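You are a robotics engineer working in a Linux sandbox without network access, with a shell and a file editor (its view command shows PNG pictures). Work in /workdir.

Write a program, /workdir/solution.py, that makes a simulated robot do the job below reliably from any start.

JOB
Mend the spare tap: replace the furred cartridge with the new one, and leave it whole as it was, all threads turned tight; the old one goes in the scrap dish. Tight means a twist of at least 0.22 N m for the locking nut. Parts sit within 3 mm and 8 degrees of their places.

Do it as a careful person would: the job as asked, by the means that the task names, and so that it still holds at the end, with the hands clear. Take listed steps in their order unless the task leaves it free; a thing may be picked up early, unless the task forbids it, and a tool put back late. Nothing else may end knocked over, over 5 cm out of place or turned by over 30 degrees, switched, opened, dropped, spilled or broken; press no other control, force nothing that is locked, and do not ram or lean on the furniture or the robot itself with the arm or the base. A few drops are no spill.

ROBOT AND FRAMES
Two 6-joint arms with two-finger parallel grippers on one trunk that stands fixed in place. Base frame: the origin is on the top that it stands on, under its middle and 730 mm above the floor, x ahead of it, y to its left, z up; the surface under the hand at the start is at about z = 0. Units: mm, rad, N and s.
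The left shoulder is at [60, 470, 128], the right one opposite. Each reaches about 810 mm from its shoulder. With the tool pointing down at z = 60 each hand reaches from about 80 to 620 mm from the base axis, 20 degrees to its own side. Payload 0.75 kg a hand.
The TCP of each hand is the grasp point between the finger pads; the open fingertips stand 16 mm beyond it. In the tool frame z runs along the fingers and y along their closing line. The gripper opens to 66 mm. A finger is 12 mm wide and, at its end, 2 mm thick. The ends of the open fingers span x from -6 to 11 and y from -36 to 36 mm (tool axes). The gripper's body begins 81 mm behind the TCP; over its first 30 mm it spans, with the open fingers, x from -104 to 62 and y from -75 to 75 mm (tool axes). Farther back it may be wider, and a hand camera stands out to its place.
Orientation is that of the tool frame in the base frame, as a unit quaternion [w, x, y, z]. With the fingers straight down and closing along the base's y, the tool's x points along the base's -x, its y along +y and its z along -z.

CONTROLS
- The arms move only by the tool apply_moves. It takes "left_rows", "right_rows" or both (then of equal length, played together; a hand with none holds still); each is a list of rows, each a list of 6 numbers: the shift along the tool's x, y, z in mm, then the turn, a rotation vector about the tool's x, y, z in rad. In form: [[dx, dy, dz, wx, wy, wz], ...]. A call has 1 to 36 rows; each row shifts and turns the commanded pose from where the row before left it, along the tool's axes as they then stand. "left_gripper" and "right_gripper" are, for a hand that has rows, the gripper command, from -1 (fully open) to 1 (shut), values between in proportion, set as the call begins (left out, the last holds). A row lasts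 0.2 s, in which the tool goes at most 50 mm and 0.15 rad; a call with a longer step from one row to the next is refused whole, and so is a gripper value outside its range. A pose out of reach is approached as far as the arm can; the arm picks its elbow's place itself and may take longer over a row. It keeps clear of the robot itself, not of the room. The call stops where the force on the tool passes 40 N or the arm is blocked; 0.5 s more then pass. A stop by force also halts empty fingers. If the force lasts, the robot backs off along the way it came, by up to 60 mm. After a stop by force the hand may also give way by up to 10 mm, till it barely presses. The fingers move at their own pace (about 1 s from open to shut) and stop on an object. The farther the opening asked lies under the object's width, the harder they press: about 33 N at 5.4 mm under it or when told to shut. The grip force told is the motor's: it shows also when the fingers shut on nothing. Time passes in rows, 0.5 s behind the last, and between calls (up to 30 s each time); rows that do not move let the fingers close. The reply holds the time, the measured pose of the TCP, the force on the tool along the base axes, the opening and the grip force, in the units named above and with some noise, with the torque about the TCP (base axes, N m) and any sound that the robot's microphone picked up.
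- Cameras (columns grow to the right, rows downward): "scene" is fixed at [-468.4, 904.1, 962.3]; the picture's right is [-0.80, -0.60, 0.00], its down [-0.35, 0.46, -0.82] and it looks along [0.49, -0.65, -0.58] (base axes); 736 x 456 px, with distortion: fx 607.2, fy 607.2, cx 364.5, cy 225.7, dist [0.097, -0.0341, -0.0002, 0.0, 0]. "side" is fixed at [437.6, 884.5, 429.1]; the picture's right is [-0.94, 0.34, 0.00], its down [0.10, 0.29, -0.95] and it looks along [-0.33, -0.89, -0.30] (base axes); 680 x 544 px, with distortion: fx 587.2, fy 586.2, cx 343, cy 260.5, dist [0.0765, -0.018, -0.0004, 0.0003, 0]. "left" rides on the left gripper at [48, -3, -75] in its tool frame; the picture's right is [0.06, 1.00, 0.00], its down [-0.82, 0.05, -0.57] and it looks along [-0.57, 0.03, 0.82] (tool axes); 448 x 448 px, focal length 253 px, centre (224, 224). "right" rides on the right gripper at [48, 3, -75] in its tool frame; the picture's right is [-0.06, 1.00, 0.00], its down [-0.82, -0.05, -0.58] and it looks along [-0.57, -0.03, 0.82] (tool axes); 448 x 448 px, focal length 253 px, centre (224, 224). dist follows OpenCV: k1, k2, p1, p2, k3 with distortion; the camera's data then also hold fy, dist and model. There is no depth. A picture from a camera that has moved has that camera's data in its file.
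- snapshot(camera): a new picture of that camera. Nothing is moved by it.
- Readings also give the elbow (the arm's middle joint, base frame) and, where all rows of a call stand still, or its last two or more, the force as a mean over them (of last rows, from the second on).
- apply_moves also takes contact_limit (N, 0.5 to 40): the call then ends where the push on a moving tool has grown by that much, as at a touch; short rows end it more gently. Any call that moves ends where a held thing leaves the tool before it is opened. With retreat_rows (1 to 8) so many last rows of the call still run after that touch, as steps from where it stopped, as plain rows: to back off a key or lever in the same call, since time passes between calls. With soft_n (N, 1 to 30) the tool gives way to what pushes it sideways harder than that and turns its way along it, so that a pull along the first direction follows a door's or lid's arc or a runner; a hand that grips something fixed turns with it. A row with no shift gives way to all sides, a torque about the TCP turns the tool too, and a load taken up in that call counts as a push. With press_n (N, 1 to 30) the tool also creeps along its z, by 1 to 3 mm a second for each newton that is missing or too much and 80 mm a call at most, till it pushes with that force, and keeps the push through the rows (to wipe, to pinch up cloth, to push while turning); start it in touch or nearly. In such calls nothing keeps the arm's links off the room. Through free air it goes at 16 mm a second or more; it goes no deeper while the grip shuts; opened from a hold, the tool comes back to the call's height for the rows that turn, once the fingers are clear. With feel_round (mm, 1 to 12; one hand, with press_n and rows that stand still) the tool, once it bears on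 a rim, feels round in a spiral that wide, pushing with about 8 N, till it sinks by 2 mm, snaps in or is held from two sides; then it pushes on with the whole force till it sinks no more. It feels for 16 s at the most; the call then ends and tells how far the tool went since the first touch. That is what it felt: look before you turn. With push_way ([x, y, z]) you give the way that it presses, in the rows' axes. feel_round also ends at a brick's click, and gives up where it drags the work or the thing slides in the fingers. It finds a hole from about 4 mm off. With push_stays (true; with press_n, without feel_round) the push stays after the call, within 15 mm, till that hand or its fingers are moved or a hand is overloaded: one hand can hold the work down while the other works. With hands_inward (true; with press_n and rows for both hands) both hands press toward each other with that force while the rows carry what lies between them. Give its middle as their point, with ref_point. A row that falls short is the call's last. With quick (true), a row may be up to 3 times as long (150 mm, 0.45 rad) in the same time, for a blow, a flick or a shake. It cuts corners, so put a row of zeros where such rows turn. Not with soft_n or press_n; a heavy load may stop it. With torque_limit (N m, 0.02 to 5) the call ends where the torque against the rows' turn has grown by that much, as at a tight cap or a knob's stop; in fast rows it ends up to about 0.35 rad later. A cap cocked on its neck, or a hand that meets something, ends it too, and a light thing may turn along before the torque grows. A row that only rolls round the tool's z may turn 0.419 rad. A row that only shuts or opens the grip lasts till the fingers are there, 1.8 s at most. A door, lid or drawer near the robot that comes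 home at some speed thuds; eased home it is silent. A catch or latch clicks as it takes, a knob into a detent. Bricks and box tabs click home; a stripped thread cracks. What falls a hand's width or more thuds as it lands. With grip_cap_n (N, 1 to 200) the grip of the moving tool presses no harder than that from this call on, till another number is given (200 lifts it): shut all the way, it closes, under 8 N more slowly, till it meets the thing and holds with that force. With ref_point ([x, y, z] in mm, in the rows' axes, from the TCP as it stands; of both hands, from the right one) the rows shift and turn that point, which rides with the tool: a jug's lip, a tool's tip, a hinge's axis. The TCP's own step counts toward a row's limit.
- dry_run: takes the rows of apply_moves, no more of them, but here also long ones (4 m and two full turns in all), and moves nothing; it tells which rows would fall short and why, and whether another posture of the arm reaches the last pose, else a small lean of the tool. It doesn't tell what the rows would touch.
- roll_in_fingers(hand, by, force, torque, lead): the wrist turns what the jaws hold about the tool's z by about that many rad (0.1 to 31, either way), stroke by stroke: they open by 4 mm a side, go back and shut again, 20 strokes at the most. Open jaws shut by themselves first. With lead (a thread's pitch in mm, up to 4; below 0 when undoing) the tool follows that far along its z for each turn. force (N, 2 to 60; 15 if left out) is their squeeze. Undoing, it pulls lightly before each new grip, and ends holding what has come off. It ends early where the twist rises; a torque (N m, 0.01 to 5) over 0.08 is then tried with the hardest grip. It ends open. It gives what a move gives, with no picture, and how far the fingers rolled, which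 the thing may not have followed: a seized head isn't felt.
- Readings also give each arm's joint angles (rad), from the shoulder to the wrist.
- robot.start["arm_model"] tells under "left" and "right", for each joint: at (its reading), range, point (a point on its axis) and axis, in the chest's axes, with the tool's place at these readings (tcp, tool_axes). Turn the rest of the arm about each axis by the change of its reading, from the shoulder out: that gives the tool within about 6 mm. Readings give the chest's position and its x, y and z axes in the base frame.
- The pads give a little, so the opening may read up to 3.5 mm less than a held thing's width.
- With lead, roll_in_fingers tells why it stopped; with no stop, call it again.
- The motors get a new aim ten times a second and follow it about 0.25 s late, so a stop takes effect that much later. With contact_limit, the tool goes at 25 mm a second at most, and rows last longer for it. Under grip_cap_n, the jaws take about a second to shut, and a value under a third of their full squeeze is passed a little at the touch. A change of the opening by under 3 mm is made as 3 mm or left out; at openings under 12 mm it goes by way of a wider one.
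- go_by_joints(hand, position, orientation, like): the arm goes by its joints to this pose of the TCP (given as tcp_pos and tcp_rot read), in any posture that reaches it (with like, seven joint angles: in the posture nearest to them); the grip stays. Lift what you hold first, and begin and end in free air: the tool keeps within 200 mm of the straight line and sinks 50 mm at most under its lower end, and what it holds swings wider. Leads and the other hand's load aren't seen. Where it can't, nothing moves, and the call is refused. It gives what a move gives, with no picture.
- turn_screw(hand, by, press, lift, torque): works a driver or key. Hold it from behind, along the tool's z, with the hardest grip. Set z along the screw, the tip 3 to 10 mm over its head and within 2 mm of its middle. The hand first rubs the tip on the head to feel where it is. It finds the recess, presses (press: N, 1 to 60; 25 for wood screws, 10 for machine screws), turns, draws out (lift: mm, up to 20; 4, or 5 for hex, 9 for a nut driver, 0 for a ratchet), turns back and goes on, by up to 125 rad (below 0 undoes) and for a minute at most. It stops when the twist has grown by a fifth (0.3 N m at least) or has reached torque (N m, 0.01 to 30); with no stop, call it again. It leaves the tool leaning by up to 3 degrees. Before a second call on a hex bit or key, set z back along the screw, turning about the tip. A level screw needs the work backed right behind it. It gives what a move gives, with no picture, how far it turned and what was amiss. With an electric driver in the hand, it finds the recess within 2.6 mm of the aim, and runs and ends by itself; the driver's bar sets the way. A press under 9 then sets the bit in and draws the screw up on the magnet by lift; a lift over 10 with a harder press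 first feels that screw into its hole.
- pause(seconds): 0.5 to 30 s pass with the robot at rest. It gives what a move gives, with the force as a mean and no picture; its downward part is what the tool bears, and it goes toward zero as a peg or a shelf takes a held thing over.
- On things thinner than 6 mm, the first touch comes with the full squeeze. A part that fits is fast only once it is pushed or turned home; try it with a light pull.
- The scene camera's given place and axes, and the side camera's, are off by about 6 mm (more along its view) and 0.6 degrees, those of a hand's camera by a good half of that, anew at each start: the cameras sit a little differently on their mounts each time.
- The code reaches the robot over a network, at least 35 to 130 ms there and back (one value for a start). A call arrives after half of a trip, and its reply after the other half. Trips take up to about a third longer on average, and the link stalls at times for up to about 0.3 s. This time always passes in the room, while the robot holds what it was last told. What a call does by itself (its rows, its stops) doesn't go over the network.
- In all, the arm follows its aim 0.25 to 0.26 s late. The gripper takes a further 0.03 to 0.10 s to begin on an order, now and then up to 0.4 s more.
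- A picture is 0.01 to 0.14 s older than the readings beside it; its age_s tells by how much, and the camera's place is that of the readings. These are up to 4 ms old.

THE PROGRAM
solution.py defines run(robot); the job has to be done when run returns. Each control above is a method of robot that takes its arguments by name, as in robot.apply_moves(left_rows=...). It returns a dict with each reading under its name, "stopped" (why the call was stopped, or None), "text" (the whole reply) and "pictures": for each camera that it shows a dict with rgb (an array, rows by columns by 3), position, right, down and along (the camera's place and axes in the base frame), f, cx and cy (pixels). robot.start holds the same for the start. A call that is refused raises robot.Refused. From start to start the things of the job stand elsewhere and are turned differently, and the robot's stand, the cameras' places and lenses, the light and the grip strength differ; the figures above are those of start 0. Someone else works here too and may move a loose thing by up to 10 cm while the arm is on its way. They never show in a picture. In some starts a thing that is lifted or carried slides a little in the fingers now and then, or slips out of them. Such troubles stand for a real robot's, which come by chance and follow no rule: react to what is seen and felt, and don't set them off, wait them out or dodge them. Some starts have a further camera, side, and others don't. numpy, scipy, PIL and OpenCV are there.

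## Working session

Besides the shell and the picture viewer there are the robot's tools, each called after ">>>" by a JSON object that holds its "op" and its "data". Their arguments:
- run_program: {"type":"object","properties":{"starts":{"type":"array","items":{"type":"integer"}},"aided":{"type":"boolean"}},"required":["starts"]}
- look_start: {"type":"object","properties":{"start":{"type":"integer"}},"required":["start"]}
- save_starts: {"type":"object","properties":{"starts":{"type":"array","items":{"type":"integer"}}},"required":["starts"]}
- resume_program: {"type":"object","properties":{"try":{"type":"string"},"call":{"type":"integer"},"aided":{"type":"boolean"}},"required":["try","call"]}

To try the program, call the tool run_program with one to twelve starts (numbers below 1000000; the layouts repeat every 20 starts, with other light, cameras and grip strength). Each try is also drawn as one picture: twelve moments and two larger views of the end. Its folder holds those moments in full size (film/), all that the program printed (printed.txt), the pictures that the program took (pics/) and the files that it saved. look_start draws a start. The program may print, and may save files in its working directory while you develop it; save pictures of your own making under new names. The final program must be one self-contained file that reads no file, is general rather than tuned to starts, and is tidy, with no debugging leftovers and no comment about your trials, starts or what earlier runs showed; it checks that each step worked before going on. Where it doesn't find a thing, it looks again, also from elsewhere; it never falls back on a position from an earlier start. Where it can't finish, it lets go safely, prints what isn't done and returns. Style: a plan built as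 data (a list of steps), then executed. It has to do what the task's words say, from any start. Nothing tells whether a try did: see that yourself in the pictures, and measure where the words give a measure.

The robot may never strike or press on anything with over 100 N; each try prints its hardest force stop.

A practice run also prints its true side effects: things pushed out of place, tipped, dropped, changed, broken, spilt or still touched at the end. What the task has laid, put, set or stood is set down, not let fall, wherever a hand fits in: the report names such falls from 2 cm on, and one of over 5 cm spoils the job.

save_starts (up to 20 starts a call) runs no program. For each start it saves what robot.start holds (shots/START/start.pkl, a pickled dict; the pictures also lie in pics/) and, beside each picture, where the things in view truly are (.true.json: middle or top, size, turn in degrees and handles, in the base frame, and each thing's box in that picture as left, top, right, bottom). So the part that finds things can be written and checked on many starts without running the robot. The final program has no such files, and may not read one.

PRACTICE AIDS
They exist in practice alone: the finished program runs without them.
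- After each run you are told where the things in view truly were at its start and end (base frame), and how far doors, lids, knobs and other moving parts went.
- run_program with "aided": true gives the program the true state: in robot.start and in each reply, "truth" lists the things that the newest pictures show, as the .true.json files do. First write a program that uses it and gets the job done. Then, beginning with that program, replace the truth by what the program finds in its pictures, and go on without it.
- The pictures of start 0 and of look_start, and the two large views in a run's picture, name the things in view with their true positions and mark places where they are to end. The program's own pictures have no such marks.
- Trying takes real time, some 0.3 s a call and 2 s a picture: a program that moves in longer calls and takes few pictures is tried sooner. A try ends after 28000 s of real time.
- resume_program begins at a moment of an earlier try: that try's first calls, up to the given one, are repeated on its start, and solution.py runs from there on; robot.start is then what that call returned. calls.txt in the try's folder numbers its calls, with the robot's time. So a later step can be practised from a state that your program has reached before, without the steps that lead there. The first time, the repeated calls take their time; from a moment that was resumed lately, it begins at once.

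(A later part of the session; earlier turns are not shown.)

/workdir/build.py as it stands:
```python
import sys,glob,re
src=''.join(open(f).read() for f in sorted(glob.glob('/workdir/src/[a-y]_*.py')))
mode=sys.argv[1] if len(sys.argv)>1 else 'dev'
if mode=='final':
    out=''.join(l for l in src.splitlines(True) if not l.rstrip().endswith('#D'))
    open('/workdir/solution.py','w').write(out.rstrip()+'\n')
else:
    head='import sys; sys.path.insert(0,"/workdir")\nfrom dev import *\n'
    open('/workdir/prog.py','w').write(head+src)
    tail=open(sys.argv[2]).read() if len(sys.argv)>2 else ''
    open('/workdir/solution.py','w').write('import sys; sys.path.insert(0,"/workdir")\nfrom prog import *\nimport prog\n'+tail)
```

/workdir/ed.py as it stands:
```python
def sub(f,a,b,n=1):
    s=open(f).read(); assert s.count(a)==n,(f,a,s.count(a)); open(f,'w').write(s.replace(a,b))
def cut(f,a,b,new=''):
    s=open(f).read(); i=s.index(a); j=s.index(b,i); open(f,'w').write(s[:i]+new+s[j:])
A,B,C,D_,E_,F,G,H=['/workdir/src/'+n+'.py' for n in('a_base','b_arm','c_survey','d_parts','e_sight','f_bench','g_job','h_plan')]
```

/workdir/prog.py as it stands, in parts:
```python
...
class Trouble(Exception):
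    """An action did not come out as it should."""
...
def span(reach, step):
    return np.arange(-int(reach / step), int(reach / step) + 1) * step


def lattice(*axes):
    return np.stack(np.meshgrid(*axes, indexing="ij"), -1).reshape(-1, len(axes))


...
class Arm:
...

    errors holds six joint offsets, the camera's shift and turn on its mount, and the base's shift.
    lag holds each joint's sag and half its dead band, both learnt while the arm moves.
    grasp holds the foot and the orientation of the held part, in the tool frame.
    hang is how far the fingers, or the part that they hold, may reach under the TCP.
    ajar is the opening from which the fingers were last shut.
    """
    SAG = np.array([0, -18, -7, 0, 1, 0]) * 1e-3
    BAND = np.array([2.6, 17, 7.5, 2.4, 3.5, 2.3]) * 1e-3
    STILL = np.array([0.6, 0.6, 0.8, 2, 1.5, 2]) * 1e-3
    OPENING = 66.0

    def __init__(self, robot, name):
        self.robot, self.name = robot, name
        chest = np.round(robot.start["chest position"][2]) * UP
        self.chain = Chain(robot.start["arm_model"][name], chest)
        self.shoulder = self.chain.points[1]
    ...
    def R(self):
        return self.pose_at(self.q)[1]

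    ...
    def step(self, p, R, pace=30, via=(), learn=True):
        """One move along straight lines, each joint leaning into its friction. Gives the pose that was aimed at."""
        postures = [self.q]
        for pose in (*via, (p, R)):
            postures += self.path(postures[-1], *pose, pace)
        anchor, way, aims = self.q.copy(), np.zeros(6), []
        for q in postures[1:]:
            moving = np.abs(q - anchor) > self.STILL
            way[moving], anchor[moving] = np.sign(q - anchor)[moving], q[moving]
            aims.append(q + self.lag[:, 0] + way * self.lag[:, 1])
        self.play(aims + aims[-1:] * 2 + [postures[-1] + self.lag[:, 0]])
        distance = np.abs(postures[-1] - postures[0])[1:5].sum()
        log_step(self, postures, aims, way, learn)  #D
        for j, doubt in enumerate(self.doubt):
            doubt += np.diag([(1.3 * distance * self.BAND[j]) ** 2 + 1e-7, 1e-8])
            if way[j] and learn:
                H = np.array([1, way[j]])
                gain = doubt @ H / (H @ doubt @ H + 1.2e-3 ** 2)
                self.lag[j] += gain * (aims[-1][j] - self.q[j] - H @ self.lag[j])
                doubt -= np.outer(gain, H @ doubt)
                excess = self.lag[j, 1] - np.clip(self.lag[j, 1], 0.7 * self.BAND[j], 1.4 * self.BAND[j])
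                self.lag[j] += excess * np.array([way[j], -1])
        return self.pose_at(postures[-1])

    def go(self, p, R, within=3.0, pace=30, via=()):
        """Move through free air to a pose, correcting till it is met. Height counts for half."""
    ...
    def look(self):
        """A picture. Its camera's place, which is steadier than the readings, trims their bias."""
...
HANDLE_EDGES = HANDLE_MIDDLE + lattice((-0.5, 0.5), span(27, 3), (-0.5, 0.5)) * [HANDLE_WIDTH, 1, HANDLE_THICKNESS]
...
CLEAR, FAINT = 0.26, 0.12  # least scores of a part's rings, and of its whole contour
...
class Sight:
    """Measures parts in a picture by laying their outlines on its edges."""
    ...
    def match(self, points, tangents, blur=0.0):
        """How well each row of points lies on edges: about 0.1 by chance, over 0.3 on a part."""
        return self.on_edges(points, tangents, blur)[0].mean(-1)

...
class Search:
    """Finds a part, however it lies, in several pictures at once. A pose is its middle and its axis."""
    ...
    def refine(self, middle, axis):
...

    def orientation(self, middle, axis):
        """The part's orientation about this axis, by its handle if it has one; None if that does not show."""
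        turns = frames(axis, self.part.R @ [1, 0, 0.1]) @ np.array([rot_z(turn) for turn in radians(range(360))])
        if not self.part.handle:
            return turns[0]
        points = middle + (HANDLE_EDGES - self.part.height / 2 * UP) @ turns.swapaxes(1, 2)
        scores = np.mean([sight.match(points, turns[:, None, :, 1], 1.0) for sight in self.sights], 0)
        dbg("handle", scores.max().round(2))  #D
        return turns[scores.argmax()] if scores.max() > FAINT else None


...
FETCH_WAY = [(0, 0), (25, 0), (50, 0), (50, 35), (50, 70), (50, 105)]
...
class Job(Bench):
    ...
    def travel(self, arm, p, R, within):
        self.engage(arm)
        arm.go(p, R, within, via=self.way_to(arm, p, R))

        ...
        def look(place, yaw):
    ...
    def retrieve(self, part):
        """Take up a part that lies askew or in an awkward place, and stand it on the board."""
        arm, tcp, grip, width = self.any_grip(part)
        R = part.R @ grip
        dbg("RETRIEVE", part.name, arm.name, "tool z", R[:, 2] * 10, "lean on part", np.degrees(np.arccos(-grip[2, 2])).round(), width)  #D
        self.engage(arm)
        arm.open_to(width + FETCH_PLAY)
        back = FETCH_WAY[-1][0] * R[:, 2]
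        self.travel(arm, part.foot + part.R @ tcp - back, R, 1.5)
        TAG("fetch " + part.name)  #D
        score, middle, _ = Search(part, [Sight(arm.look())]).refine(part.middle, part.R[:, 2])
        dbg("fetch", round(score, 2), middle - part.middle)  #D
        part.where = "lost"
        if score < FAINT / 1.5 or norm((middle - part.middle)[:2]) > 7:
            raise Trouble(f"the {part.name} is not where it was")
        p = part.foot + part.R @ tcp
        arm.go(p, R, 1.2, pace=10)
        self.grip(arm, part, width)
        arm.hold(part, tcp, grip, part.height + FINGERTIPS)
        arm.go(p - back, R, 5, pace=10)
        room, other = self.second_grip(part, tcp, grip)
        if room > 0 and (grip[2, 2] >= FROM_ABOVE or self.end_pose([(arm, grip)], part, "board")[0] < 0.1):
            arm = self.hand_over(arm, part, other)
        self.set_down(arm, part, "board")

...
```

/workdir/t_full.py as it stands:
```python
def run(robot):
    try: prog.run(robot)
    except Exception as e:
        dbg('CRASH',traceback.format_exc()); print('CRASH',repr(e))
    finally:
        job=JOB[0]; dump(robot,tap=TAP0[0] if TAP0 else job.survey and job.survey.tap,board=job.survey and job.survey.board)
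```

```bash
cd /workdir && python3 - <<'E'
from ed import *
sub(B,'''                self.lag[j] += excess * np.array([way[j], -1])
''','''                self.lag[j] += excess * np.array([way[j], -1])
        self.lag[:, 0] = self.SAG + np.clip(self.lag[:, 0] - self.SAG, -self.SAG_RANGE, self.SAG_RANGE)
''')
sub(B,'''    BAND = np.array(''','''    SAG_RANGE = 0.05  # a joint that lags by more is held up, and must not be pushed ever harder
    BAND = np.array(''')
sub(E_,'''    def orientation(self, middle, axis):''','''    def still_there(self, by_handle):
        """Whether the first picture shows the part, or its handle, where it was."""
        part = self.part
        if by_handle:
            feet = part.foot + lattice(span(3, 1), span(3, 1), [0])
            return self.sights[0].match(feet[:, None] + HANDLE_EDGES @ part.R.T, part.R[:, 1], 1.0).max() > CLEAR
        score, middle, _ = self.refine(part.middle, part.R[:, 2])
        dbg("fetch", round(score, 2), middle - part.middle)  #D
        return score > FAINT / 1.5 and norm((middle - part.middle)[:2]) < 7

    def orientation(self, middle, axis):''')
cut(G,'''        back = FETCH_WAY[-1][0] * R[:, 2]''','''        arm.go(p, R, 1.2, pace=10)''','''        p, back = part.foot + part.R @ tcp, FETCH_WAY[-1][0] * R[:, 2]
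        self.travel(arm, p - back, R, 1.5)
        TAG("fetch " + part.name)  #D
        part.where = "lost"
        if not Search(part, [Sight(arm.look())]).still_there(by_handle=width < 2 * part.radius):
            raise Trouble(f"the {part.name} is not where it was")
''')
E
python3 build.py dev t_full.py
```

```text
(no output)
```

>>> {"op": "run_program", "data": {"starts": [88,92,90,100,101,102,103,104,105,106,107,108], "aided": true}}

```text
start 88: the program ran to its end; ended at 907 s after 409 calls; force stops 0; side effects: none; picture: runs/038_start88/film.png
truly, at the start (base frame, mm): new cartridge middle [178.0, -86.0, 46.0], turned 124.0 degrees; dome cover middle [145.0, 45.0, 140.0], turned -90.0 degrees; tap lever middle [145.0, 79.0, 173.0], turned -90.0 degrees; scrap dish top [145.0, -175.0, 19.0], turned -90.0 degrees; tap body middle [145.0, 71.0, 73.0], turned -90.0 degrees; spare tap leaflet middle [478.0, 219.0, 133.0], turned -90.0 degrees; tap board middle [195.0, 55.0, 8.0], turned -90.0 degrees; scrap dish middle [145.0, -175.0, 26.0], turned -90.0 degrees
truly, at the end (base frame, mm): new cartridge middle [144.0, 45.0, 142.0], turned -89.0 degrees; dome cover middle [145.0, 45.0, 140.0], turned -90.0 degrees; tap lever middle [145.0, 79.0, 173.0], turned -90.0 degrees; furred cartridge middle [146.0, -175.0, 50.0], turned -121.0 degrees; scrap dish top [145.0, -175.0, 19.0], turned -90.0 degrees; spare tap leaflet middle [478.0, 219.0, 133.0], turned -90.0 degrees; scrap dish middle [145.0, -175.0, 26.0], turned -90.0 degrees
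Trying to fit the new cartridge: the rib of the new cartridge is not to be seen.
Trying to screw the locking nut on tight: stopped in row 5 (left hand): the held thing left the tool; the commanded pose is now the measured one.
The tap is mended.

start 92: the program ran to its end; ended at 709 s after 346 calls; force stops 0; side effects: none; picture: runs/038_start92/film.png
truly, at the start (base frame, mm): new cartridge middle [147.0, -86.0, 46.0], turned -174.0 degrees; dome cover middle [195.0, 45.0, 140.0], turned -90.0 degrees; tap lever middle [195.0, 79.0, 173.0], turned -90.0 degrees; scrap dish top [195.0, -175.0, 19.0], turned -90.0 degrees; tap body middle [195.0, 71.0, 73.0], turned -90.0 degrees; scrap dish middle [195.0, -175.0, 26.0], turned -90.0 degrees; tap board middle [245.0, 55.0, 8.0], turned -90.0 degrees; spare tap leaflet middle [495.0, 334.0, 133.0], turned -93.0 degrees
truly, at the end (base frame, mm): new cartridge middle [194.0, 45.0, 142.0], turned -91.0 degrees; dome cover middle [195.0, 45.0, 140.0], turned -90.0 degrees; tap lever middle [195.0, 79.0, 173.0], turned -90.0 degrees; furred cartridge middle [194.0, -173.0, 50.0], turned -57.0 degrees; scrap dish top [195.0, -175.0, 19.0], turned -90.0 degrees; spare tap leaflet middle [495.0, 334.0, 133.0], turned -93.0 degrees; scrap dish middle [195.0, -175.0, 26.0], turned -90.0 degrees; tap body middle [195.0, 71.0, 73.0], turned -90.0 degrees
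Trying to press the lever on: the lever is not where it was.
The tap is mended.

start 90: the program ran to its end; ended at 1091 s after 478 calls; force stops 0; side effects: none; picture: runs/038_start90/film.png
truly, at the start (base frame, mm): new cartridge middle [290.0, -79.0, 46.0], turned 173.0 degrees; dome cover middle [195.0, -55.0, 140.0], turned -90.0 degrees; tap lever middle [195.0, -21.0, 173.0], turned -90.0 degrees; scrap dish top [160.0, -279.0, 19.0], turned -64.0 degrees; scrap dish middle [160.0, -279.0, 26.0], turned -64.0 degrees
truly, at the end (base frame, mm): new cartridge middle [194.0, -55.0, 142.0], turned -92.0 degrees; dome cover middle [195.0, -55.0, 140.0], turned -90.0 degrees; tap lever middle [195.0, -22.0, 173.0], turned -90.0 degrees; furred cartridge middle [165.0, -278.0, 50.0], turned 89.0 degrees; scrap dish top [160.0, -279.0, 19.0], turned -64.0 degrees; scrap dish middle [160.0, -279.0, 26.0], turned -64.0 degrees; spare tap leaflet middle [512.0, 141.0, 133.0], turned -86.0 degrees; tap body middle [195.0, -29.0, 73.0], turned -90.0 degrees
Trying to press the dome on: the dome does not go home.
Trying to press the lever on: stopped in row 9 (right hand): the held thing left the tool; the commanded pose is now the measured one.
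The tap is mended.

start 100: the program ran to its end; ended at 799 s after 370 calls; force stops 0; side effects: none; picture: runs/038_start100/film.png
truly, at the start (base frame, mm): new cartridge middle [201.0, -84.0, 46.0], turned -8.0 degrees; dome cover middle [145.0, 45.0, 140.0], turned -90.0 degrees; tap lever middle [145.0, 79.0, 173.0], turned -90.0 degrees; scrap dish top [110.0, -175.0, 19.0], turned -8.0 degrees; tap body middle [145.0, 71.0, 73.0], turned -90.0 degrees; tap board middle [195.0, 55.0, 8.0], turned -90.0 degrees; spare tap leaflet middle [462.0, 233.0, 133.0], turned -92.0 degrees; scrap dish middle [110.0, -175.0, 26.0], turned -8.0 degrees
truly, at the end (base frame, mm): new cartridge middle [144.0, 46.0, 142.0], turned -88.0 degrees; dome cover middle [145.0, 45.0, 140.0], turned -90.0 degrees; tap lever middle [145.0, 79.0, 173.0], turned -90.0 degrees; furred cartridge middle [110.0, -171.0, 50.0], turned -93.0 degrees; scrap dish top [110.0, -175.0, 19.0], turned -8.0 degrees; spare tap leaflet middle [462.0, 233.0, 133.0], turned -92.0 degrees; scrap dish middle [110.0, -175.0, 26.0], turned -8.0 degrees
Trying to take the lever off: stopped in row 12 (left hand): the held thing left the tool; the commanded pose is now the measured one.
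Trying to press the lever on: the lever is not where it was.
The tap is mended.

start 101: the program ran to its end; ended at 960 s after 434 calls; force stops 0; side effects: none; picture: runs/038_start101/film.png
truly, at the start (base frame, mm): new cartridge middle [318.0, -114.0, 46.0], turned 57.0 degrees; dome cover middle [245.0, 45.0, 140.0], turned -90.0 degrees; tap lever middle [245.0, 79.0, 173.0], turned -90.0 degrees; scrap dish top [189.0, -161.0, 19.0], turned -99.0 degrees; tap body middle [245.0, 71.0, 73.0], turned -90.0 degrees; scrap dish middle [189.0, -161.0, 26.0], turned -99.0 degrees; tap board middle [295.0, 55.0, 8.0], turned -90.0 degrees; spare tap leaflet middle [550.0, 276.0, 133.0], turned -85.0 degrees
truly, at the end (base frame, mm): new cartridge middle [244.0, 45.0, 142.0], turned -91.0 degrees; dome cover middle [245.0, 45.0, 140.0], turned -90.0 degrees; tap lever middle [245.0, 79.0, 173.0], turned -89.0 degrees; furred cartridge middle [193.0, -158.0, 50.0], turned -93.0 degrees; scrap dish top [189.0, -161.0, 19.0], turned -99.0 degrees; spare tap leaflet middle [550.0, 276.0, 133.0], turned -85.0 degrees; scrap dish middle [189.0, -161.0, 26.0], turned -99.0 degrees; tap body middle [245.0, 71.0, 73.0], turned -90.0 degrees; tap board middle [295.0, 55.0, 8.0], turned -90.0 degrees
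Trying to put the old cartridge in the scrap dish: the dish is not to be seen.
The tap is mended.

start 102: the program ran to its end; ended at 807 s after 372 calls; force stops 0; side effects: none; picture: runs/038_start102/film.png
truly, at the start (base frame, mm): new cartridge middle [121.0, -97.0, 46.0], turned 93.0 degrees; dome cover middle [145.0, 45.0, 140.0], turned -90.0 degrees; tap lever middle [145.0, 79.0, 173.0], turned -90.0 degrees; scrap dish top [145.0, -175.0, 19.0], turned -90.0 degrees; tap body middle [145.0, 71.0, 73.0], turned -90.0 degrees; scrap dish middle [145.0, -175.0, 26.0], turned -90.0 degrees; tap board middle [195.0, 55.0, 8.0], turned -90.0 degrees; spare tap leaflet middle [439.0, 322.0, 133.0], turned -89.0 degrees
truly, at the end (base frame, mm): new cartridge middle [143.0, 45.0, 142.0], turned -88.0 degrees; dome cover middle [145.0, 45.0, 140.0], turned -90.0 degrees; tap lever middle [147.0, 78.0, 173.0], turned -93.0 degrees; furred cartridge middle [144.0, -171.0, 50.0], turned -87.0 degrees; scrap dish top [145.0, -175.0, 19.0], turned -90.0 degrees; spare tap leaflet middle [439.0, 322.0, 133.0], turned -89.0 degrees; scrap dish middle [145.0, -175.0, 26.0], turned -90.0 degrees
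Trying to unscrew the locking nut: stopped in row 5 (left hand): the held thing left the tool; the commanded pose is now the measured one.
The tap is mended.

start 103: the program ran to its end; ended at 626 s after 312 calls; force stops 0; side effects: none; picture: runs/038_start103/film.png
truly, at the start (base frame, mm): new cartridge middle [311.0, -83.0, 46.0], turned 63.0 degrees; dome cover middle [245.0, 45.0, 140.0], turned -90.0 degrees; tap lever middle [245.0, 79.0, 173.0], turned -90.0 degrees; scrap dish top [202.0, -163.0, 19.0], turned 88.0 degrees; tap body middle [245.0, 71.0, 73.0], turned -90.0 degrees; scrap dish middle [202.0, -163.0, 26.0], turned 88.0 degrees; tap board middle [295.0, 55.0, 8.0], turned -90.0 degrees; spare tap leaflet middle [533.0, 327.0, 133.0], turned -90.0 degrees
truly, at the end (base frame, mm): new cartridge middle [244.0, 46.0, 142.0], turned -88.0 degrees; dome cover middle [245.0, 45.0, 140.0], turned -89.0 degrees; tap lever middle [245.0, 79.0, 173.0], turned -90.0 degrees; furred cartridge middle [203.0, -160.0, 50.0], turned -90.0 degrees; scrap dish top [202.0, -163.0, 19.0], turned 88.0 degrees; spare tap leaflet middle [533.0, 327.0, 133.0], turned -90.0 degrees; scrap dish middle [202.0, -163.0, 26.0], turned 88.0 degrees; tap body middle [245.0, 71.0, 73.0], turned -90.0 degrees; tap board middle [295.0, 55.0, 8.0], turned -90.0 degrees
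The tap is mended.

start 104: the program ran to its end; ended at 780 s after 391 calls; force stops 1, the hardest at 40 N; side effects: none; picture: runs/038_start104/film.png
truly, at the start (base frame, mm): new cartridge middle [124.0, -80.0, 46.0], turned -90.0 degrees; dome cover middle [145.0, 45.0, 140.0], turned -90.0 degrees; tap lever middle [145.0, 79.0, 173.0], turned -90.0 degrees; scrap dish top [145.0, -175.0, 19.0], turned -90.0 degrees; tap body middle [145.0, 71.0, 73.0], turned -90.0 degrees; spare tap leaflet middle [467.0, 207.0, 133.0], turned -92.0 degrees; tap board middle [195.0, 55.0, 8.0], turned -90.0 degrees; scrap dish middle [145.0, -175.0, 26.0], turned -90.0 degrees
truly, at the end (base frame, mm): new cartridge middle [144.0, 44.0, 142.0], turned -90.0 degrees; dome cover middle [145.0, 45.0, 140.0], turned -91.0 degrees; tap lever middle [145.0, 78.0, 173.0], turned -90.0 degrees; furred cartridge middle [144.0, -171.0, 50.0], turned -57.0 degrees; scrap dish top [145.0, -175.0, 19.0], turned -90.0 degrees; spare tap leaflet middle [467.0, 207.0, 133.0], turned -92.0 degrees; scrap dish middle [145.0, -175.0, 26.0], turned -90.0 degrees; tap body middle [145.0, 71.0, 73.0], turned -90.0 degrees
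Trying to unscrew the locking nut: stopped in row 7 (left hand): the held thing left the tool; the commanded pose is now the measured one.
Trying to press the dome on: stopped in row 5 (left hand): the force on the tool passed its limit at 40 N (the readings are from after the stop); the commanded pose is now the measured one.
The tap is mended.

start 105: the program ran to its end; ended at 651 s after 314 calls; force stops 0; side effects: none; picture: runs/038_start105/film.png
truly, at the start (base frame, mm): new cartridge middle [236.0, -99.0, 46.0], turned 166.0 degrees; dome cover middle [195.0, 45.0, 140.0], turned -90.0 degrees; tap lever middle [195.0, 79.0, 173.0], turned -90.0 degrees; scrap dish top [195.0, -175.0, 19.0], turned -90.0 degrees; tap body middle [195.0, 71.0, 73.0], turned -90.0 degrees; scrap dish middle [195.0, -175.0, 26.0], turned -90.0 degrees; tap board middle [245.0, 55.0, 8.0], turned -90.0 degrees; spare tap leaflet middle [519.0, 245.0, 133.0], turned -91.0 degrees
truly, at the end (base frame, mm): new cartridge middle [193.0, 45.0, 142.0], turned -89.0 degrees; dome cover middle [195.0, 45.0, 140.0], turned -90.0 degrees; tap lever middle [195.0, 78.0, 173.0], turned -90.0 degrees; furred cartridge middle [198.0, -179.0, 50.0], turned -60.0 degrees; scrap dish top [195.0, -175.0, 19.0], turned -90.0 degrees; spare tap leaflet middle [519.0, 245.0, 133.0], turned -91.0 degrees; scrap dish middle [195.0, -175.0, 26.0], turned -90.0 degrees; tap body middle [195.0, 71.0, 73.0], turned -90.0 degrees; tap board middle [245.0, 55.0, 8.0], turned -90.0 degrees
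The tap is mended.

start 106: the program ran to its end; ended at 676 s after 333 calls; force stops 0; side effects: none; picture: runs/038_start106/film.png
truly, at the start (base frame, mm): new cartridge middle [206.0, -95.0, 46.0], turned 179.0 degrees; dome cover middle [145.0, 45.0, 140.0], turned -90.0 degrees; tap lever middle [145.0, 79.0, 173.0], turned -90.0 degrees; scrap dish top [145.0, -175.0, 19.0], turned -90.0 degrees; tap body middle [145.0, 71.0, 73.0], turned -90.0 degrees; tap board middle [195.0, 55.0, 8.0], turned -90.0 degrees; scrap dish middle [145.0, -175.0, 26.0], turned -90.0 degrees; spare tap leaflet middle [451.0, 267.0, 133.0], turned -90.0 degrees
truly, at the end (base frame, mm): new cartridge middle [144.0, 45.0, 142.0], turned -90.0 degrees; dome cover middle [145.0, 45.0, 140.0], turned -90.0 degrees; tap lever middle [145.0, 78.0, 173.0], turned -90.0 degrees; furred cartridge middle [144.0, -171.0, 50.0], turned -120.0 degrees; scrap dish top [145.0, -175.0, 19.0], turned -90.0 degrees; spare tap leaflet middle [451.0, 267.0, 133.0], turned -90.0 degrees; scrap dish middle [145.0, -175.0, 26.0], turned -90.0 degrees
The tap is mended.

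start 107: the program ran to its end; ended at 1587 s after 636 calls; force stops 0; side effects: none; picture: runs/038_start107/film.png
truly, at the start (base frame, mm): new cartridge middle [140.0, -74.0, 46.0], turned 160.0 degrees; dome cover middle [195.0, 45.0, 140.0], turned -90.0 degrees; tap lever middle [195.0, 79.0, 173.0], turned -90.0 degrees; scrap dish top [195.0, -175.0, 19.0], turned -90.0 degrees; tap body middle [195.0, 71.0, 73.0], turned -90.0 degrees; tap board middle [245.0, 55.0, 8.0], turned -90.0 degrees; scrap dish middle [195.0, -175.0, 26.0], turned -90.0 degrees; spare tap leaflet middle [524.0, 318.0, 133.0], turned -88.0 degrees
truly, at the end (base frame, mm): new cartridge middle [194.0, 45.0, 142.0], turned -91.0 degrees; dome cover middle [195.0, 45.0, 140.0], turned -89.0 degrees; tap lever middle [195.0, 79.0, 173.0], turned -91.0 degrees; furred cartridge middle [200.0, -174.0, 50.0], turned 102.0 degrees; scrap dish top [195.0, -175.0, 19.0], turned -90.0 degrees; spare tap leaflet middle [524.0, 318.0, 133.0], turned -88.0 degrees; scrap dish middle [195.0, -175.0, 26.0], turned -90.0 degrees; tap body middle [195.0, 71.0, 73.0], turned -90.0 degrees
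Trying to put the old cartridge in the scrap dish: stopped in row 18 (right hand): the held thing left the tool; the commanded pose is now the measured one.
Trying to put the old cartridge in the scrap dish: the dish is not to be seen.
Trying to put the old cartridge in the scrap dish: stopped in row 6 (right hand): the held thing left the tool; the commanded pose is now the measured one.
Trying to press the lever on: the lever is not where it was.
The tap is mended.

start 108: the program ran to its end; ended at 658 s after 313 calls; force stops 0; side effects: none; picture: runs/038_start108/film.png
truly, at the start (base frame, mm): new cartridge middle [178.0, -86.0, 46.0], turned 124.0 degrees; dome cover middle [145.0, 45.0, 140.0], turned -90.0 degrees; tap lever middle [145.0, 79.0, 173.0], turned -90.0 degrees; scrap dish top [145.0, -175.0, 19.0], turned -90.0 degrees; tap body middle [145.0, 71.0, 73.0], turned -90.0 degrees; scrap dish middle [145.0, -175.0, 26.0], turned -90.0 degrees; tap board middle [195.0, 55.0, 8.0], turned -90.0 degrees; spare tap leaflet middle [478.0, 219.0, 133.0], turned -90.0 degrees
truly, at the end (base frame, mm): new cartridge middle [144.0, 44.0, 142.0], turned -89.0 degrees; dome cover middle [145.0, 45.0, 140.0], turned -90.0 degrees; tap lever middle [145.0, 79.0, 173.0], turned -90.0 degrees; furred cartridge middle [147.0, -172.0, 50.0], turned -123.0 degrees; scrap dish top [145.0, -175.0, 19.0], turned -90.0 degrees; spare tap leaflet middle [478.0, 219.0, 133.0], turned -90.0 degrees; scrap dish middle [145.0, -175.0, 26.0], turned -90.0 degrees
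The tap is mended.
```

```bash
cd /workdir && ls && ls runs 2>/dev/null | tail -15; wc -l src/*.py
```

```text
__pycache__
an1.py
an10.py
an11.py
an12.py
an13.py
an14.py
an15.py
an2.py
an20.py
an21.py
an22.py
an23.py
an24.py
an25.py
an26.py
an27.py
an28.py
an29.py
an3.py
an30.py
an31.py
an32.py
an33.py
an34.py
an35.py
an36.py
an37.py
an4.py
an5.py
an6.py
an7.py
an8.py
an9.py
build.py
cal.pkl
core.py
d.sh
dev.py
e.sh
e1.py
e2.py
e3.py
e4.py
e5.py
e6.py
e7.py
ed.py
lib0.py
lib1.py
mc.py
mont.py
off.py
old
pics
prog.py
r1.py
r2.py
r3.py
resume.pkl
runs
shots
show.py
show2.py
solution.py
src
start0
t1.py
t_drop.py
t_drop2.py
t_drop3.py
t_drop4.py
t_full.py
t_survey.py
tq.py
v
vis0.py
037_start45
037_start47
037_start59
038_start100
038_start101
038_start102
038_start103
038_start104
038_start105
038_start106
038_start107
038_start108
038_start88
038_start90
038_start92
   99 src/a_base.py
  329 src/b_arm.py
  224 src/c_survey.py
  100 src/d_parts.py
  218 src/e_sight.py
  245 src/f_bench.py
  580 src/g_job.py
   42 src/h_plan.py
 1837 total
```

```bash
cd /workdir && cat src/a_base.py src/b_arm.py
```

```text
"""Mend the spare tap: strip it, swap its cartridge and build it up again.

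Lengths are in mm and angles in rad. The hands' cameras first calibrate the arms on the edges of
the board and of the tap's base plate; every part is then looked at before it is gripped or fitted.
"""
from dataclasses import dataclass
from functools import cache
from itertools import islice, product, repeat

import cv2
import numpy as np
from numpy import pi, radians
from numpy.linalg import norm
from scipy.ndimage import gaussian_filter1d
from scipy.spatial.distance import cdist
from scipy.spatial.transform import Rotation

UP = np.array([0.0, 0.0, 1.0])


class Trouble(Exception):
    """An action did not come out as it should."""


# ---------------------------------------------------------------- geometry

def expm(turn):
    return cv2.Rodrigues(np.asarray(turn, float))[0]


def logm(R):
    return Rotation.from_matrix(R).as_rotvec()


def rot_z(angle):
    return expm(angle * UP)


def down(yaw):
    """The tool pointing straight down, its camera looking along the heading `yaw`."""
    return rot_z(yaw) @ np.diag([-1.0, 1.0, -1.0])


def wrap(angle):
    return (angle + pi) % (2 * pi) - pi


def unit(v):
    return v / np.maximum(norm(v, axis=-1, keepdims=True), 1e-9)


def heading(v):
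    return np.arctan2(v[1], v[0])


def at_height(p, z):
    return np.array([p[0], p[1], z], float)


def nearest_rotation(M):
    u, _, v = np.linalg.svd(M)
    return u @ v


def frames(axes, toward):
    """Orientations whose z is `axes` and whose x points to the side of `toward`."""
    x = unit(toward - axes * np.sum(toward * axes, -1, keepdims=True))
    return np.stack([x, np.cross(axes, x), axes], -1)


def placed(place, points):
    """Points of a thing that stands at place = (x, y, yaw), in the base frame."""
    return np.asarray(points, float) @ rot_z(place[2]).T + at_height(place, 0)


def span(reach, step):
    return np.arange(-int(reach / step), int(reach / step) + 1) * step


def lattice(*axes):
    return np.stack(np.meshgrid(*axes, indexing="ij"), -1).reshape(-1, len(axes))


def robust_fit(misses, x, mean, sigma, scale, rounds=6):
    """Least squares with a Cauchy loss and a Gaussian prior; misses(x) gives residuals, weights."""
    x, eye = np.array(x, float), np.eye(len(x))
    for _ in range(rounds):
        r, weight = misses(x)
        J = np.array([(misses(x + 1e-3 * sigma * e)[0] - r) / 1e-3 for e in eye]).T
        d = np.zeros(len(x))
        for _ in range(6):
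            w = weight / (scale ** 2 + (r + J @ d) ** 2)
            d = -np.linalg.solve(J.T @ (J * w[:, None]) + eye, J.T @ (w * r) + (x - mean) / sigma)
        x += d * sigma
        if np.abs(J @ d).max(initial=0) < 0.05:
            break
    return x


# ---------------------------------------------------------------- the arms

JOINTS = [0, 1, 3, 4, 5, 6]
FINGERTIPS = 16.0
ELBOW_LIMIT = -500.0  # least y of an elbow: a wall stands beside the right shoulder
BACK_LIMIT, TURN_LIMIT = 30.0, 140.0  # least x of a hand, and of one that turns: the mast stands at x = 0
CAMERA_MOUNTS = {"left": ([48.0, -2.8, -74.7], [-0.48996, -0.46196, 1.45941]),
                 "right": ([48.0, 2.8, -74.7], [-0.46880, -0.49822, 1.57424])}


class Chain:
    """Forward and inverse kinematics of one arm."""

    def __init__(self, model, chest):
        self.rest = np.array(model["at"])[JOINTS]
        self.points = np.array(model["point"])[JOINTS] + chest
        self.axes = unit(np.array(model["axis"])[JOINTS])
        self.range = np.array(model["range"])[JOINTS]
        self.tcp = np.array(model["tcp"]) + chest
        self.tool = nearest_rotation(np.array(model["tool_axes"]).T)

    def state(self, q):
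        """The tool's position and orientation, and the joints' axes and points."""
        R, t, axes, points = np.eye(3), np.zeros(3), [], []
        for axis, point, turn in zip(self.axes, self.points, q - self.rest):
            axes.append(R @ axis)
            points.append(R @ point + t)
            M = expm(axes[-1] * turn)
            R, t = M @ R, M @ (t - points[-1]) + points[-1]
        return R @ self.tcp + t, R @ self.tool, np.array(axes), np.array(points)

    def pose(self, q):
        return self.state(q)[:2]

    def linearised(self, q):
        p, R, axes, points = self.state(q)
        return p, R, np.vstack([np.cross(axes, p - points).T, axes.T])

    def joints(self, p, R, seed):
        """The joint angles near `seed` for a pose, and whether they reach it."""
        q = np.array(seed, float)
        offset = self.pose(q)[1].T @ R
        q[5] += np.arctan2(offset[1, 0], offset[0, 0]) * np.sign(self.axes[5] @ self.tool[:, 2])
        for _ in range(40):
            at, turned, J = self.linearised(q)
            miss = np.r_[p - at, 200 * logm(R @ turned.T)]
            if norm(miss) < 2e-3:
                break
            J[3:] *= 200
            d = np.linalg.solve(J.T @ J + np.eye(6), J.T @ miss)
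            q += d * min(1, 0.3 / np.abs(d).max())
            q[2] = max(q[2], 0.02)
        q[5] = wrap(q[5])
        return q, norm(miss) < 0.1


@dataclass(eq=False)
class Camera:
    p: np.ndarray
    R: np.ndarray
    f: float
    centre: np.ndarray

    def project(self, points):
        d = (np.asarray(points, float) - self.p) @ self.R
        return d[..., :2] / np.maximum(d[..., 2:], 1) * self.f + self.centre

    def ray(self, pixels):
        xy = (np.asarray(pixels, float) - self.centre) / self.f
        return np.concatenate([xy, np.ones_like(xy[..., :1])], -1) @ self.R.T

    def on_plane(self, pixels, point, normal=UP):
        d = self.ray(pixels)
        return self.p + d * ((point - self.p) @ normal / (d @ normal))[..., None]


@dataclass(eq=False)
class Shot:
    """A picture of a hand's camera, with the joint angles and the opening at which it was taken."""
    arm: "Arm"
    rgb: np.ndarray
    f: float
    centre: np.ndarray
    q: np.ndarray
    gap: float

    def camera(self, errors=None):
        errors = self.arm.errors if errors is None else errors
        p, R = self.arm.pose_at(self.q, errors)
        seat, turn = self.arm.mount
        return Camera(p + R @ (seat + errors[6:9]), R @ expm(errors[9:12]) @ turn, self.f, self.centre)


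class Arm:
    """One arm, steered in calibrated coordinates with its joints' sag and friction fed forward.

    errors holds six joint offsets, the camera's shift and turn on its mount, and the base's shift.
    lag holds each joint's sag and half its dead band, both learnt while the arm moves.
    grasp holds the foot and the orientation of the held part, in the tool frame.
    hang is how far the fingers, or the part that they hold, may reach under the TCP.
    ajar is the opening from which the fingers were last shut.
    """
    SAG = np.array([0, -18, -7, 0, 1, 0]) * 1e-3
    SAG_RANGE = 0.05  # a joint that lags by more is held up, and must not be pushed ever harder
    BAND = np.array([2.6, 17, 7.5, 2.4, 3.5, 2.3]) * 1e-3
    STILL = np.array([0.6, 0.6, 0.8, 2, 1.5, 2]) * 1e-3
    OPENING = 66.0

    def __init__(self, robot, name):
        self.robot, self.name = robot, name
        chest = np.round(robot.start["chest position"][2]) * UP
        self.chain = Chain(robot.start["arm_model"][name], chest)
        self.shoulder = self.chain.points[1]
        self.mount = np.array(CAMERA_MOUNTS[name][0]), expm(CAMERA_MOUNTS[name][1])
        self.errors = np.zeros(15)
        self.bias, self.biases = np.zeros(6), []
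        self.lag = np.c_[self.SAG, self.BAND]
        self.doubt = np.array([np.diag([b / 2 + 1e-3, b / 4 + 5e-4]) ** 2 for b in self.BAND])
        self.heard = ""
        self.held, self.grasp, self.hang = None, None, FINGERTIPS
        self.ajar = self.OPENING
        self.read(robot.start)
        self.aim = self.chain.pose(self.q)

    def read(self, reply):
        """Take in a reply; the joint angles are sharpened with the tool's reported pose."""
        w, x, y, z = reply[self.name + "_tcp_rot"]
        q = np.array(reply[self.name + "_joint angles"])[JOINTS]
        p, R, J = self.chain.linearised(q)
        weight = np.repeat([1 / 0.15, 1 / 8e-4], 3)
        turn = logm(Rotation.from_quat([x, y, z, w]).as_matrix() @ R.T)
        miss, J = np.r_[reply[self.name + "_tcp_pos"] - p, turn] * weight, J * weight[:, None]
        self.q = q + self.bias + np.linalg.solve(J.T @ J + np.eye(6) / 7e-4 ** 2, J.T @ miss)
        self.force = np.array(reply[self.name + "_ft_force"])
        self.twist = reply[self.name + "_moment"][2]
        self.gap = reply[self.name + "_finger_gap"]
        self.heard += str(reply.get("heard") or "")
        self.time = reply["time"]  #D
        if reply.get("heard"): dbg("   heard", reply["heard"], reply["time"])  #D

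    def pose_at(self, q, errors=None):
        errors = self.errors if errors is None else errors
        p, R = self.chain.pose(q + errors[:6])
        return p + errors[12:], R

    @property
    def p(self):
        return self.pose_at(self.q)[0]

    @property
    def R(self):
        return self.pose_at(self.q)[1]

    def hold(self, part, tcp, grip, hang):
        """Note that a part is held, with the tool's pose given in that part's frame."""
        self.held, self.grasp, self.hang = part, (-tcp @ grip, grip.T), hang
        part.where = "hand"

    def release(self, gap):
        self.held, self.hang = None, FINGERTIPS
        self.open_to(gap)

    def holding(self, foot, R):
        """The tool's pose that brings the held part to a pose."""
        tool = R @ self.grasp[1].T
        return foot - tool @ self.grasp[0], tool

    def solve(self, p, R, seed=None):
        """Joint angles for a pose, or None where it is out of reach."""
        seed = self.q if seed is None else seed
        q, reached = self.chain.joints(p - self.errors[12:], R, seed + self.errors[:6])
        q -= self.errors[:6]
        low, high = self.chain.range.T
        return q if reached and (q > low + 0.04).all() and (q < high - 0.04).all() else None

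    def elbow_room(self, q):
        return self.chain.state(q)[3][2, 1] - ELBOW_LIMIT

    def solve_near(self, p, R, seed=None):
        """As `solve`, with the pose moved away from the shoulder as far as keeps the elbow off the wall."""
        q = self.solve(p, R, seed)
        if q is None or self.elbow_room(q) >= 0:
            return q
        return self.solve(p - 2 * self.elbow_room(q) * unit(at_height(p - self.shoulder, 0)), R, seed)

    def home(self, z):
        return at_height(self.shoulder, z) + [250, -80 * np.sign(self.shoulder[1]), 0]

    def within_reach(self, p, R):
        """The pose, drawn toward the hand's home as far as the arm needs."""
        for at in np.linspace(p, self.home(p[2]), 30):
            q = self.solve_near(at, R)
            if q is not None:
                return self.pose_at(q)
        return self.home(p[2]), down(0)

    def ease(self, p, R, exact=True):
        """How easily a pose is reached: 1 with elbow and wrist well bent, 0 or less at a limit."""
        q = self.solve(p, R)
        if q is None or abs(q[5]) > self.chain.range[5, 1] - 0.1 or p[0] < BACK_LIMIT:
            return -1.0
        wall = self.elbow_room(q) + 35 * (not exact)
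        return min((q[2] - 0.4) / 0.35, (2.8 - q[2]) / 0.2, (q[4] - 0.3) / 0.4, wall / 15, 1.0)

    def send(self, rows, **options):
        try:
            reply = self.robot.apply_moves(**{self.name + "_rows": rows}, **options)
        except self.robot.Refused as refusal:
            raise Trouble(f"a move was refused: {refusal}") from refusal
        self.read(reply)
        stopped = reply["stopped"]
        if stopped:
            dbg("STOP", stopped, self.time)  #D
            self.aim = self.chain.pose(self.q - self.bias)
            if "torque_limit" not in options or "torque" not in stopped:
                raise Trouble(stopped)
        return bool(stopped)

    def play(self, aims, **options):
        """Lead the motors through a list of joint aims. True if a torque limit cut that short."""
        poses = [self.aim]
        for q in aims:
            (p0, R0), (p, R) = poses[-1], self.chain.pose(q)
            turn = logm(R0.T @ R)
            n = int(max(norm(p - p0) / 48, norm(turn) / 0.145)) + 1
            poses += [(p0 + (p - p0) * k / n, R0 @ expm(turn * k / n)) for k in range(1, n + 1)]
        rows = [np.r_[R0.T @ (p - p0), logm(R0.T @ R)].tolist() for (p0, R0), (p, R) in zip(poses, poses[1:])]
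        for first in range(0, len(rows), 36):
            self.aim = poses[min(first + 36, len(rows))]
            if self.send(rows[first:first + 36], **options):
                return True
        return False

    def path(self, start, p, R, pace, turn_pace=0.13):
        """Joint angles from the posture `start` to a pose, along a line that bends only to keep the elbow in."""
        goal = self.solve_near(p, R, start)
        if goal is None:
            raise Trouble("a pose is out of reach")
        (p0, R0), (p, R) = self.pose_at(start), self.pose_at(goal)
        turn = max(norm(logm(R @ R0.T)), abs(goal[5] - start[5]))
        n = int(max(norm(p - p0) / pace, turn / turn_pace)) + 1
        shares = np.arange(1, n) / n
        if norm(p - p0) / n > 8:
            shares = np.r_[shares, 1 - 0.4 / n, 1 - 0.12 / n]
        postures = []
        for share in shares:
            seed = start + share * (goal - start)
            q = self.solve_near(p0 + share * (p - p0), self.pose_at(seed)[1], seed)
            postures.append(seed if q is None else q)
        return postures + [goal]

    def step(self, p, R, pace=30, via=(), learn=True):
        """One move along straight lines, each joint leaning into its friction. Gives the pose that was aimed at."""
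        postures = [self.q]
        for pose in (*via, (p, R)):
            postures += self.path(postures[-1], *pose, pace)
        anchor, way, aims = self.q.copy(), np.zeros(6), []
        for q in postures[1:]:
            moving = np.abs(q - anchor) > self.STILL
            way[moving], anchor[moving] = np.sign(q - anchor)[moving], q[moving]
            aims.append(q + self.lag[:, 0] + way * self.lag[:, 1])
        self.play(aims + aims[-1:] * 2 + [postures[-1] + self.lag[:, 0]])
        distance = np.abs(postures[-1] - postures[0])[1:5].sum()
        log_step(self, postures, aims, way, learn)  #D
        for j, doubt in enumerate(self.doubt):
            doubt += np.diag([(1.3 * distance * self.BAND[j]) ** 2 + 1e-7, 1e-8])
            if way[j] and learn:
                H = np.array([1, way[j]])
                gain = doubt @ H / (H @ doubt @ H + 1.2e-3 ** 2)
                self.lag[j] += gain * (aims[-1][j] - self.q[j] - H @ self.lag[j])
                doubt -= np.outer(gain, H @ doubt)
                excess = self.lag[j, 1] - np.clip(self.lag[j, 1], 0.7 * self.BAND[j], 1.4 * self.BAND[j])
                self.lag[j] += excess * np.array([way[j], -1])
        self.lag[:, 0] = self.SAG + np.clip(self.lag[:, 0] - self.SAG, -self.SAG_RANGE, self.SAG_RANGE)
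        return self.pose_at(postures[-1])

    def go(self, p, R, within=3.0, pace=30, via=()):
        """Move through free air to a pose, correcting till it is met. Height counts for half."""
        for leeway in (25, 20, 15, 12, 10):
            (p, R), via = self.step(p, R, pace, via), ()
            miss = norm((p - self.p) * [1, 1, 0.5])
            dbg(self.name[0], "t", self.time, "lee", leeway, "to", p, "e", p - self.p, np.degrees(logm(R @ self.R.T)), "F", self.force, "gap", self.gap)  #D
            if miss > within + leeway:
                raise Trouble(f"the {self.name} hand is held up")
            if miss < within and norm(logm(R @ self.R.T)) < 0.01 * within:
                return

    def bear(self, give):
        """Bear up or down as a spring would that is stretched by `give` mm; 0 makes the arm limp."""
        lever = self.chain.linearised(self.q)[2][2]
        friction = np.clip(lever / 100, -1, 1) * self.lag[:, 1] * np.clip(give / 2, -1, 1)
        push = friction + give * lever / (lever @ lever)
        shares = (0.3, 0.6, 0.85, 1, 1) if abs(give) > 2 else (1,)
        self.play([self.q + self.lag[:, 0] + share * push for share in shares])
        dbg("bear", give, "at", self.p, "F", self.force, "gap", self.gap)  #D

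    def roll(self, angle, pace=0.4, **options):
        """Roll the tool, counterclockwise as seen from above. True if a torque limit ended that."""
        n = int(abs(angle) / pace) + 1
        for rows in np.array_split(np.arange(n), n // 37 + 1):
            self.aim = self.aim[0], self.aim[1] @ rot_z(-angle * len(rows) / n)
            if self.send([[0.0] * 5 + [-angle / n]] * len(rows), **options):
                return True
        return False

    def open_to(self, gap):
        self.ajar = gap or self.ajar
        self.send([[0.0] * 6] * 2, **{self.name + "_gripper": 1 - 2 * min(gap / self.OPENING, 1)})

    def shut(self):
        self.open_to(0)
        dbg("shut", self.gap, "p", self.p, "F", self.force)  #D

    def look(self):
        """A picture. Its camera's place, which is steadier than the readings, trims their bias."""
        reply = self.robot.snapshot(camera=self.name)
        picture = reply["pictures"][self.name]
        R = nearest_rotation(np.c_[picture["right"], picture["down"], picture["along"]]) @ self.mount[1].T
        q = self.chain.joints(picture["position"] - R @ self.mount[0], R, self.q)[0]
        self.biases.append(q - self.q + self.bias)
        change = np.median(self.biases, axis=0) - self.bias
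        self.bias, self.q = self.bias + change, self.q + change
        self.lag[:, 0] -= change
        centre = np.array([picture["cx"], picture["cy"]]) - 0.5
        shot = Shot(self, picture["rgb"], picture["f"], centre, q, self.gap)
        log_shot(shot, reply)  #D
        return shot
```

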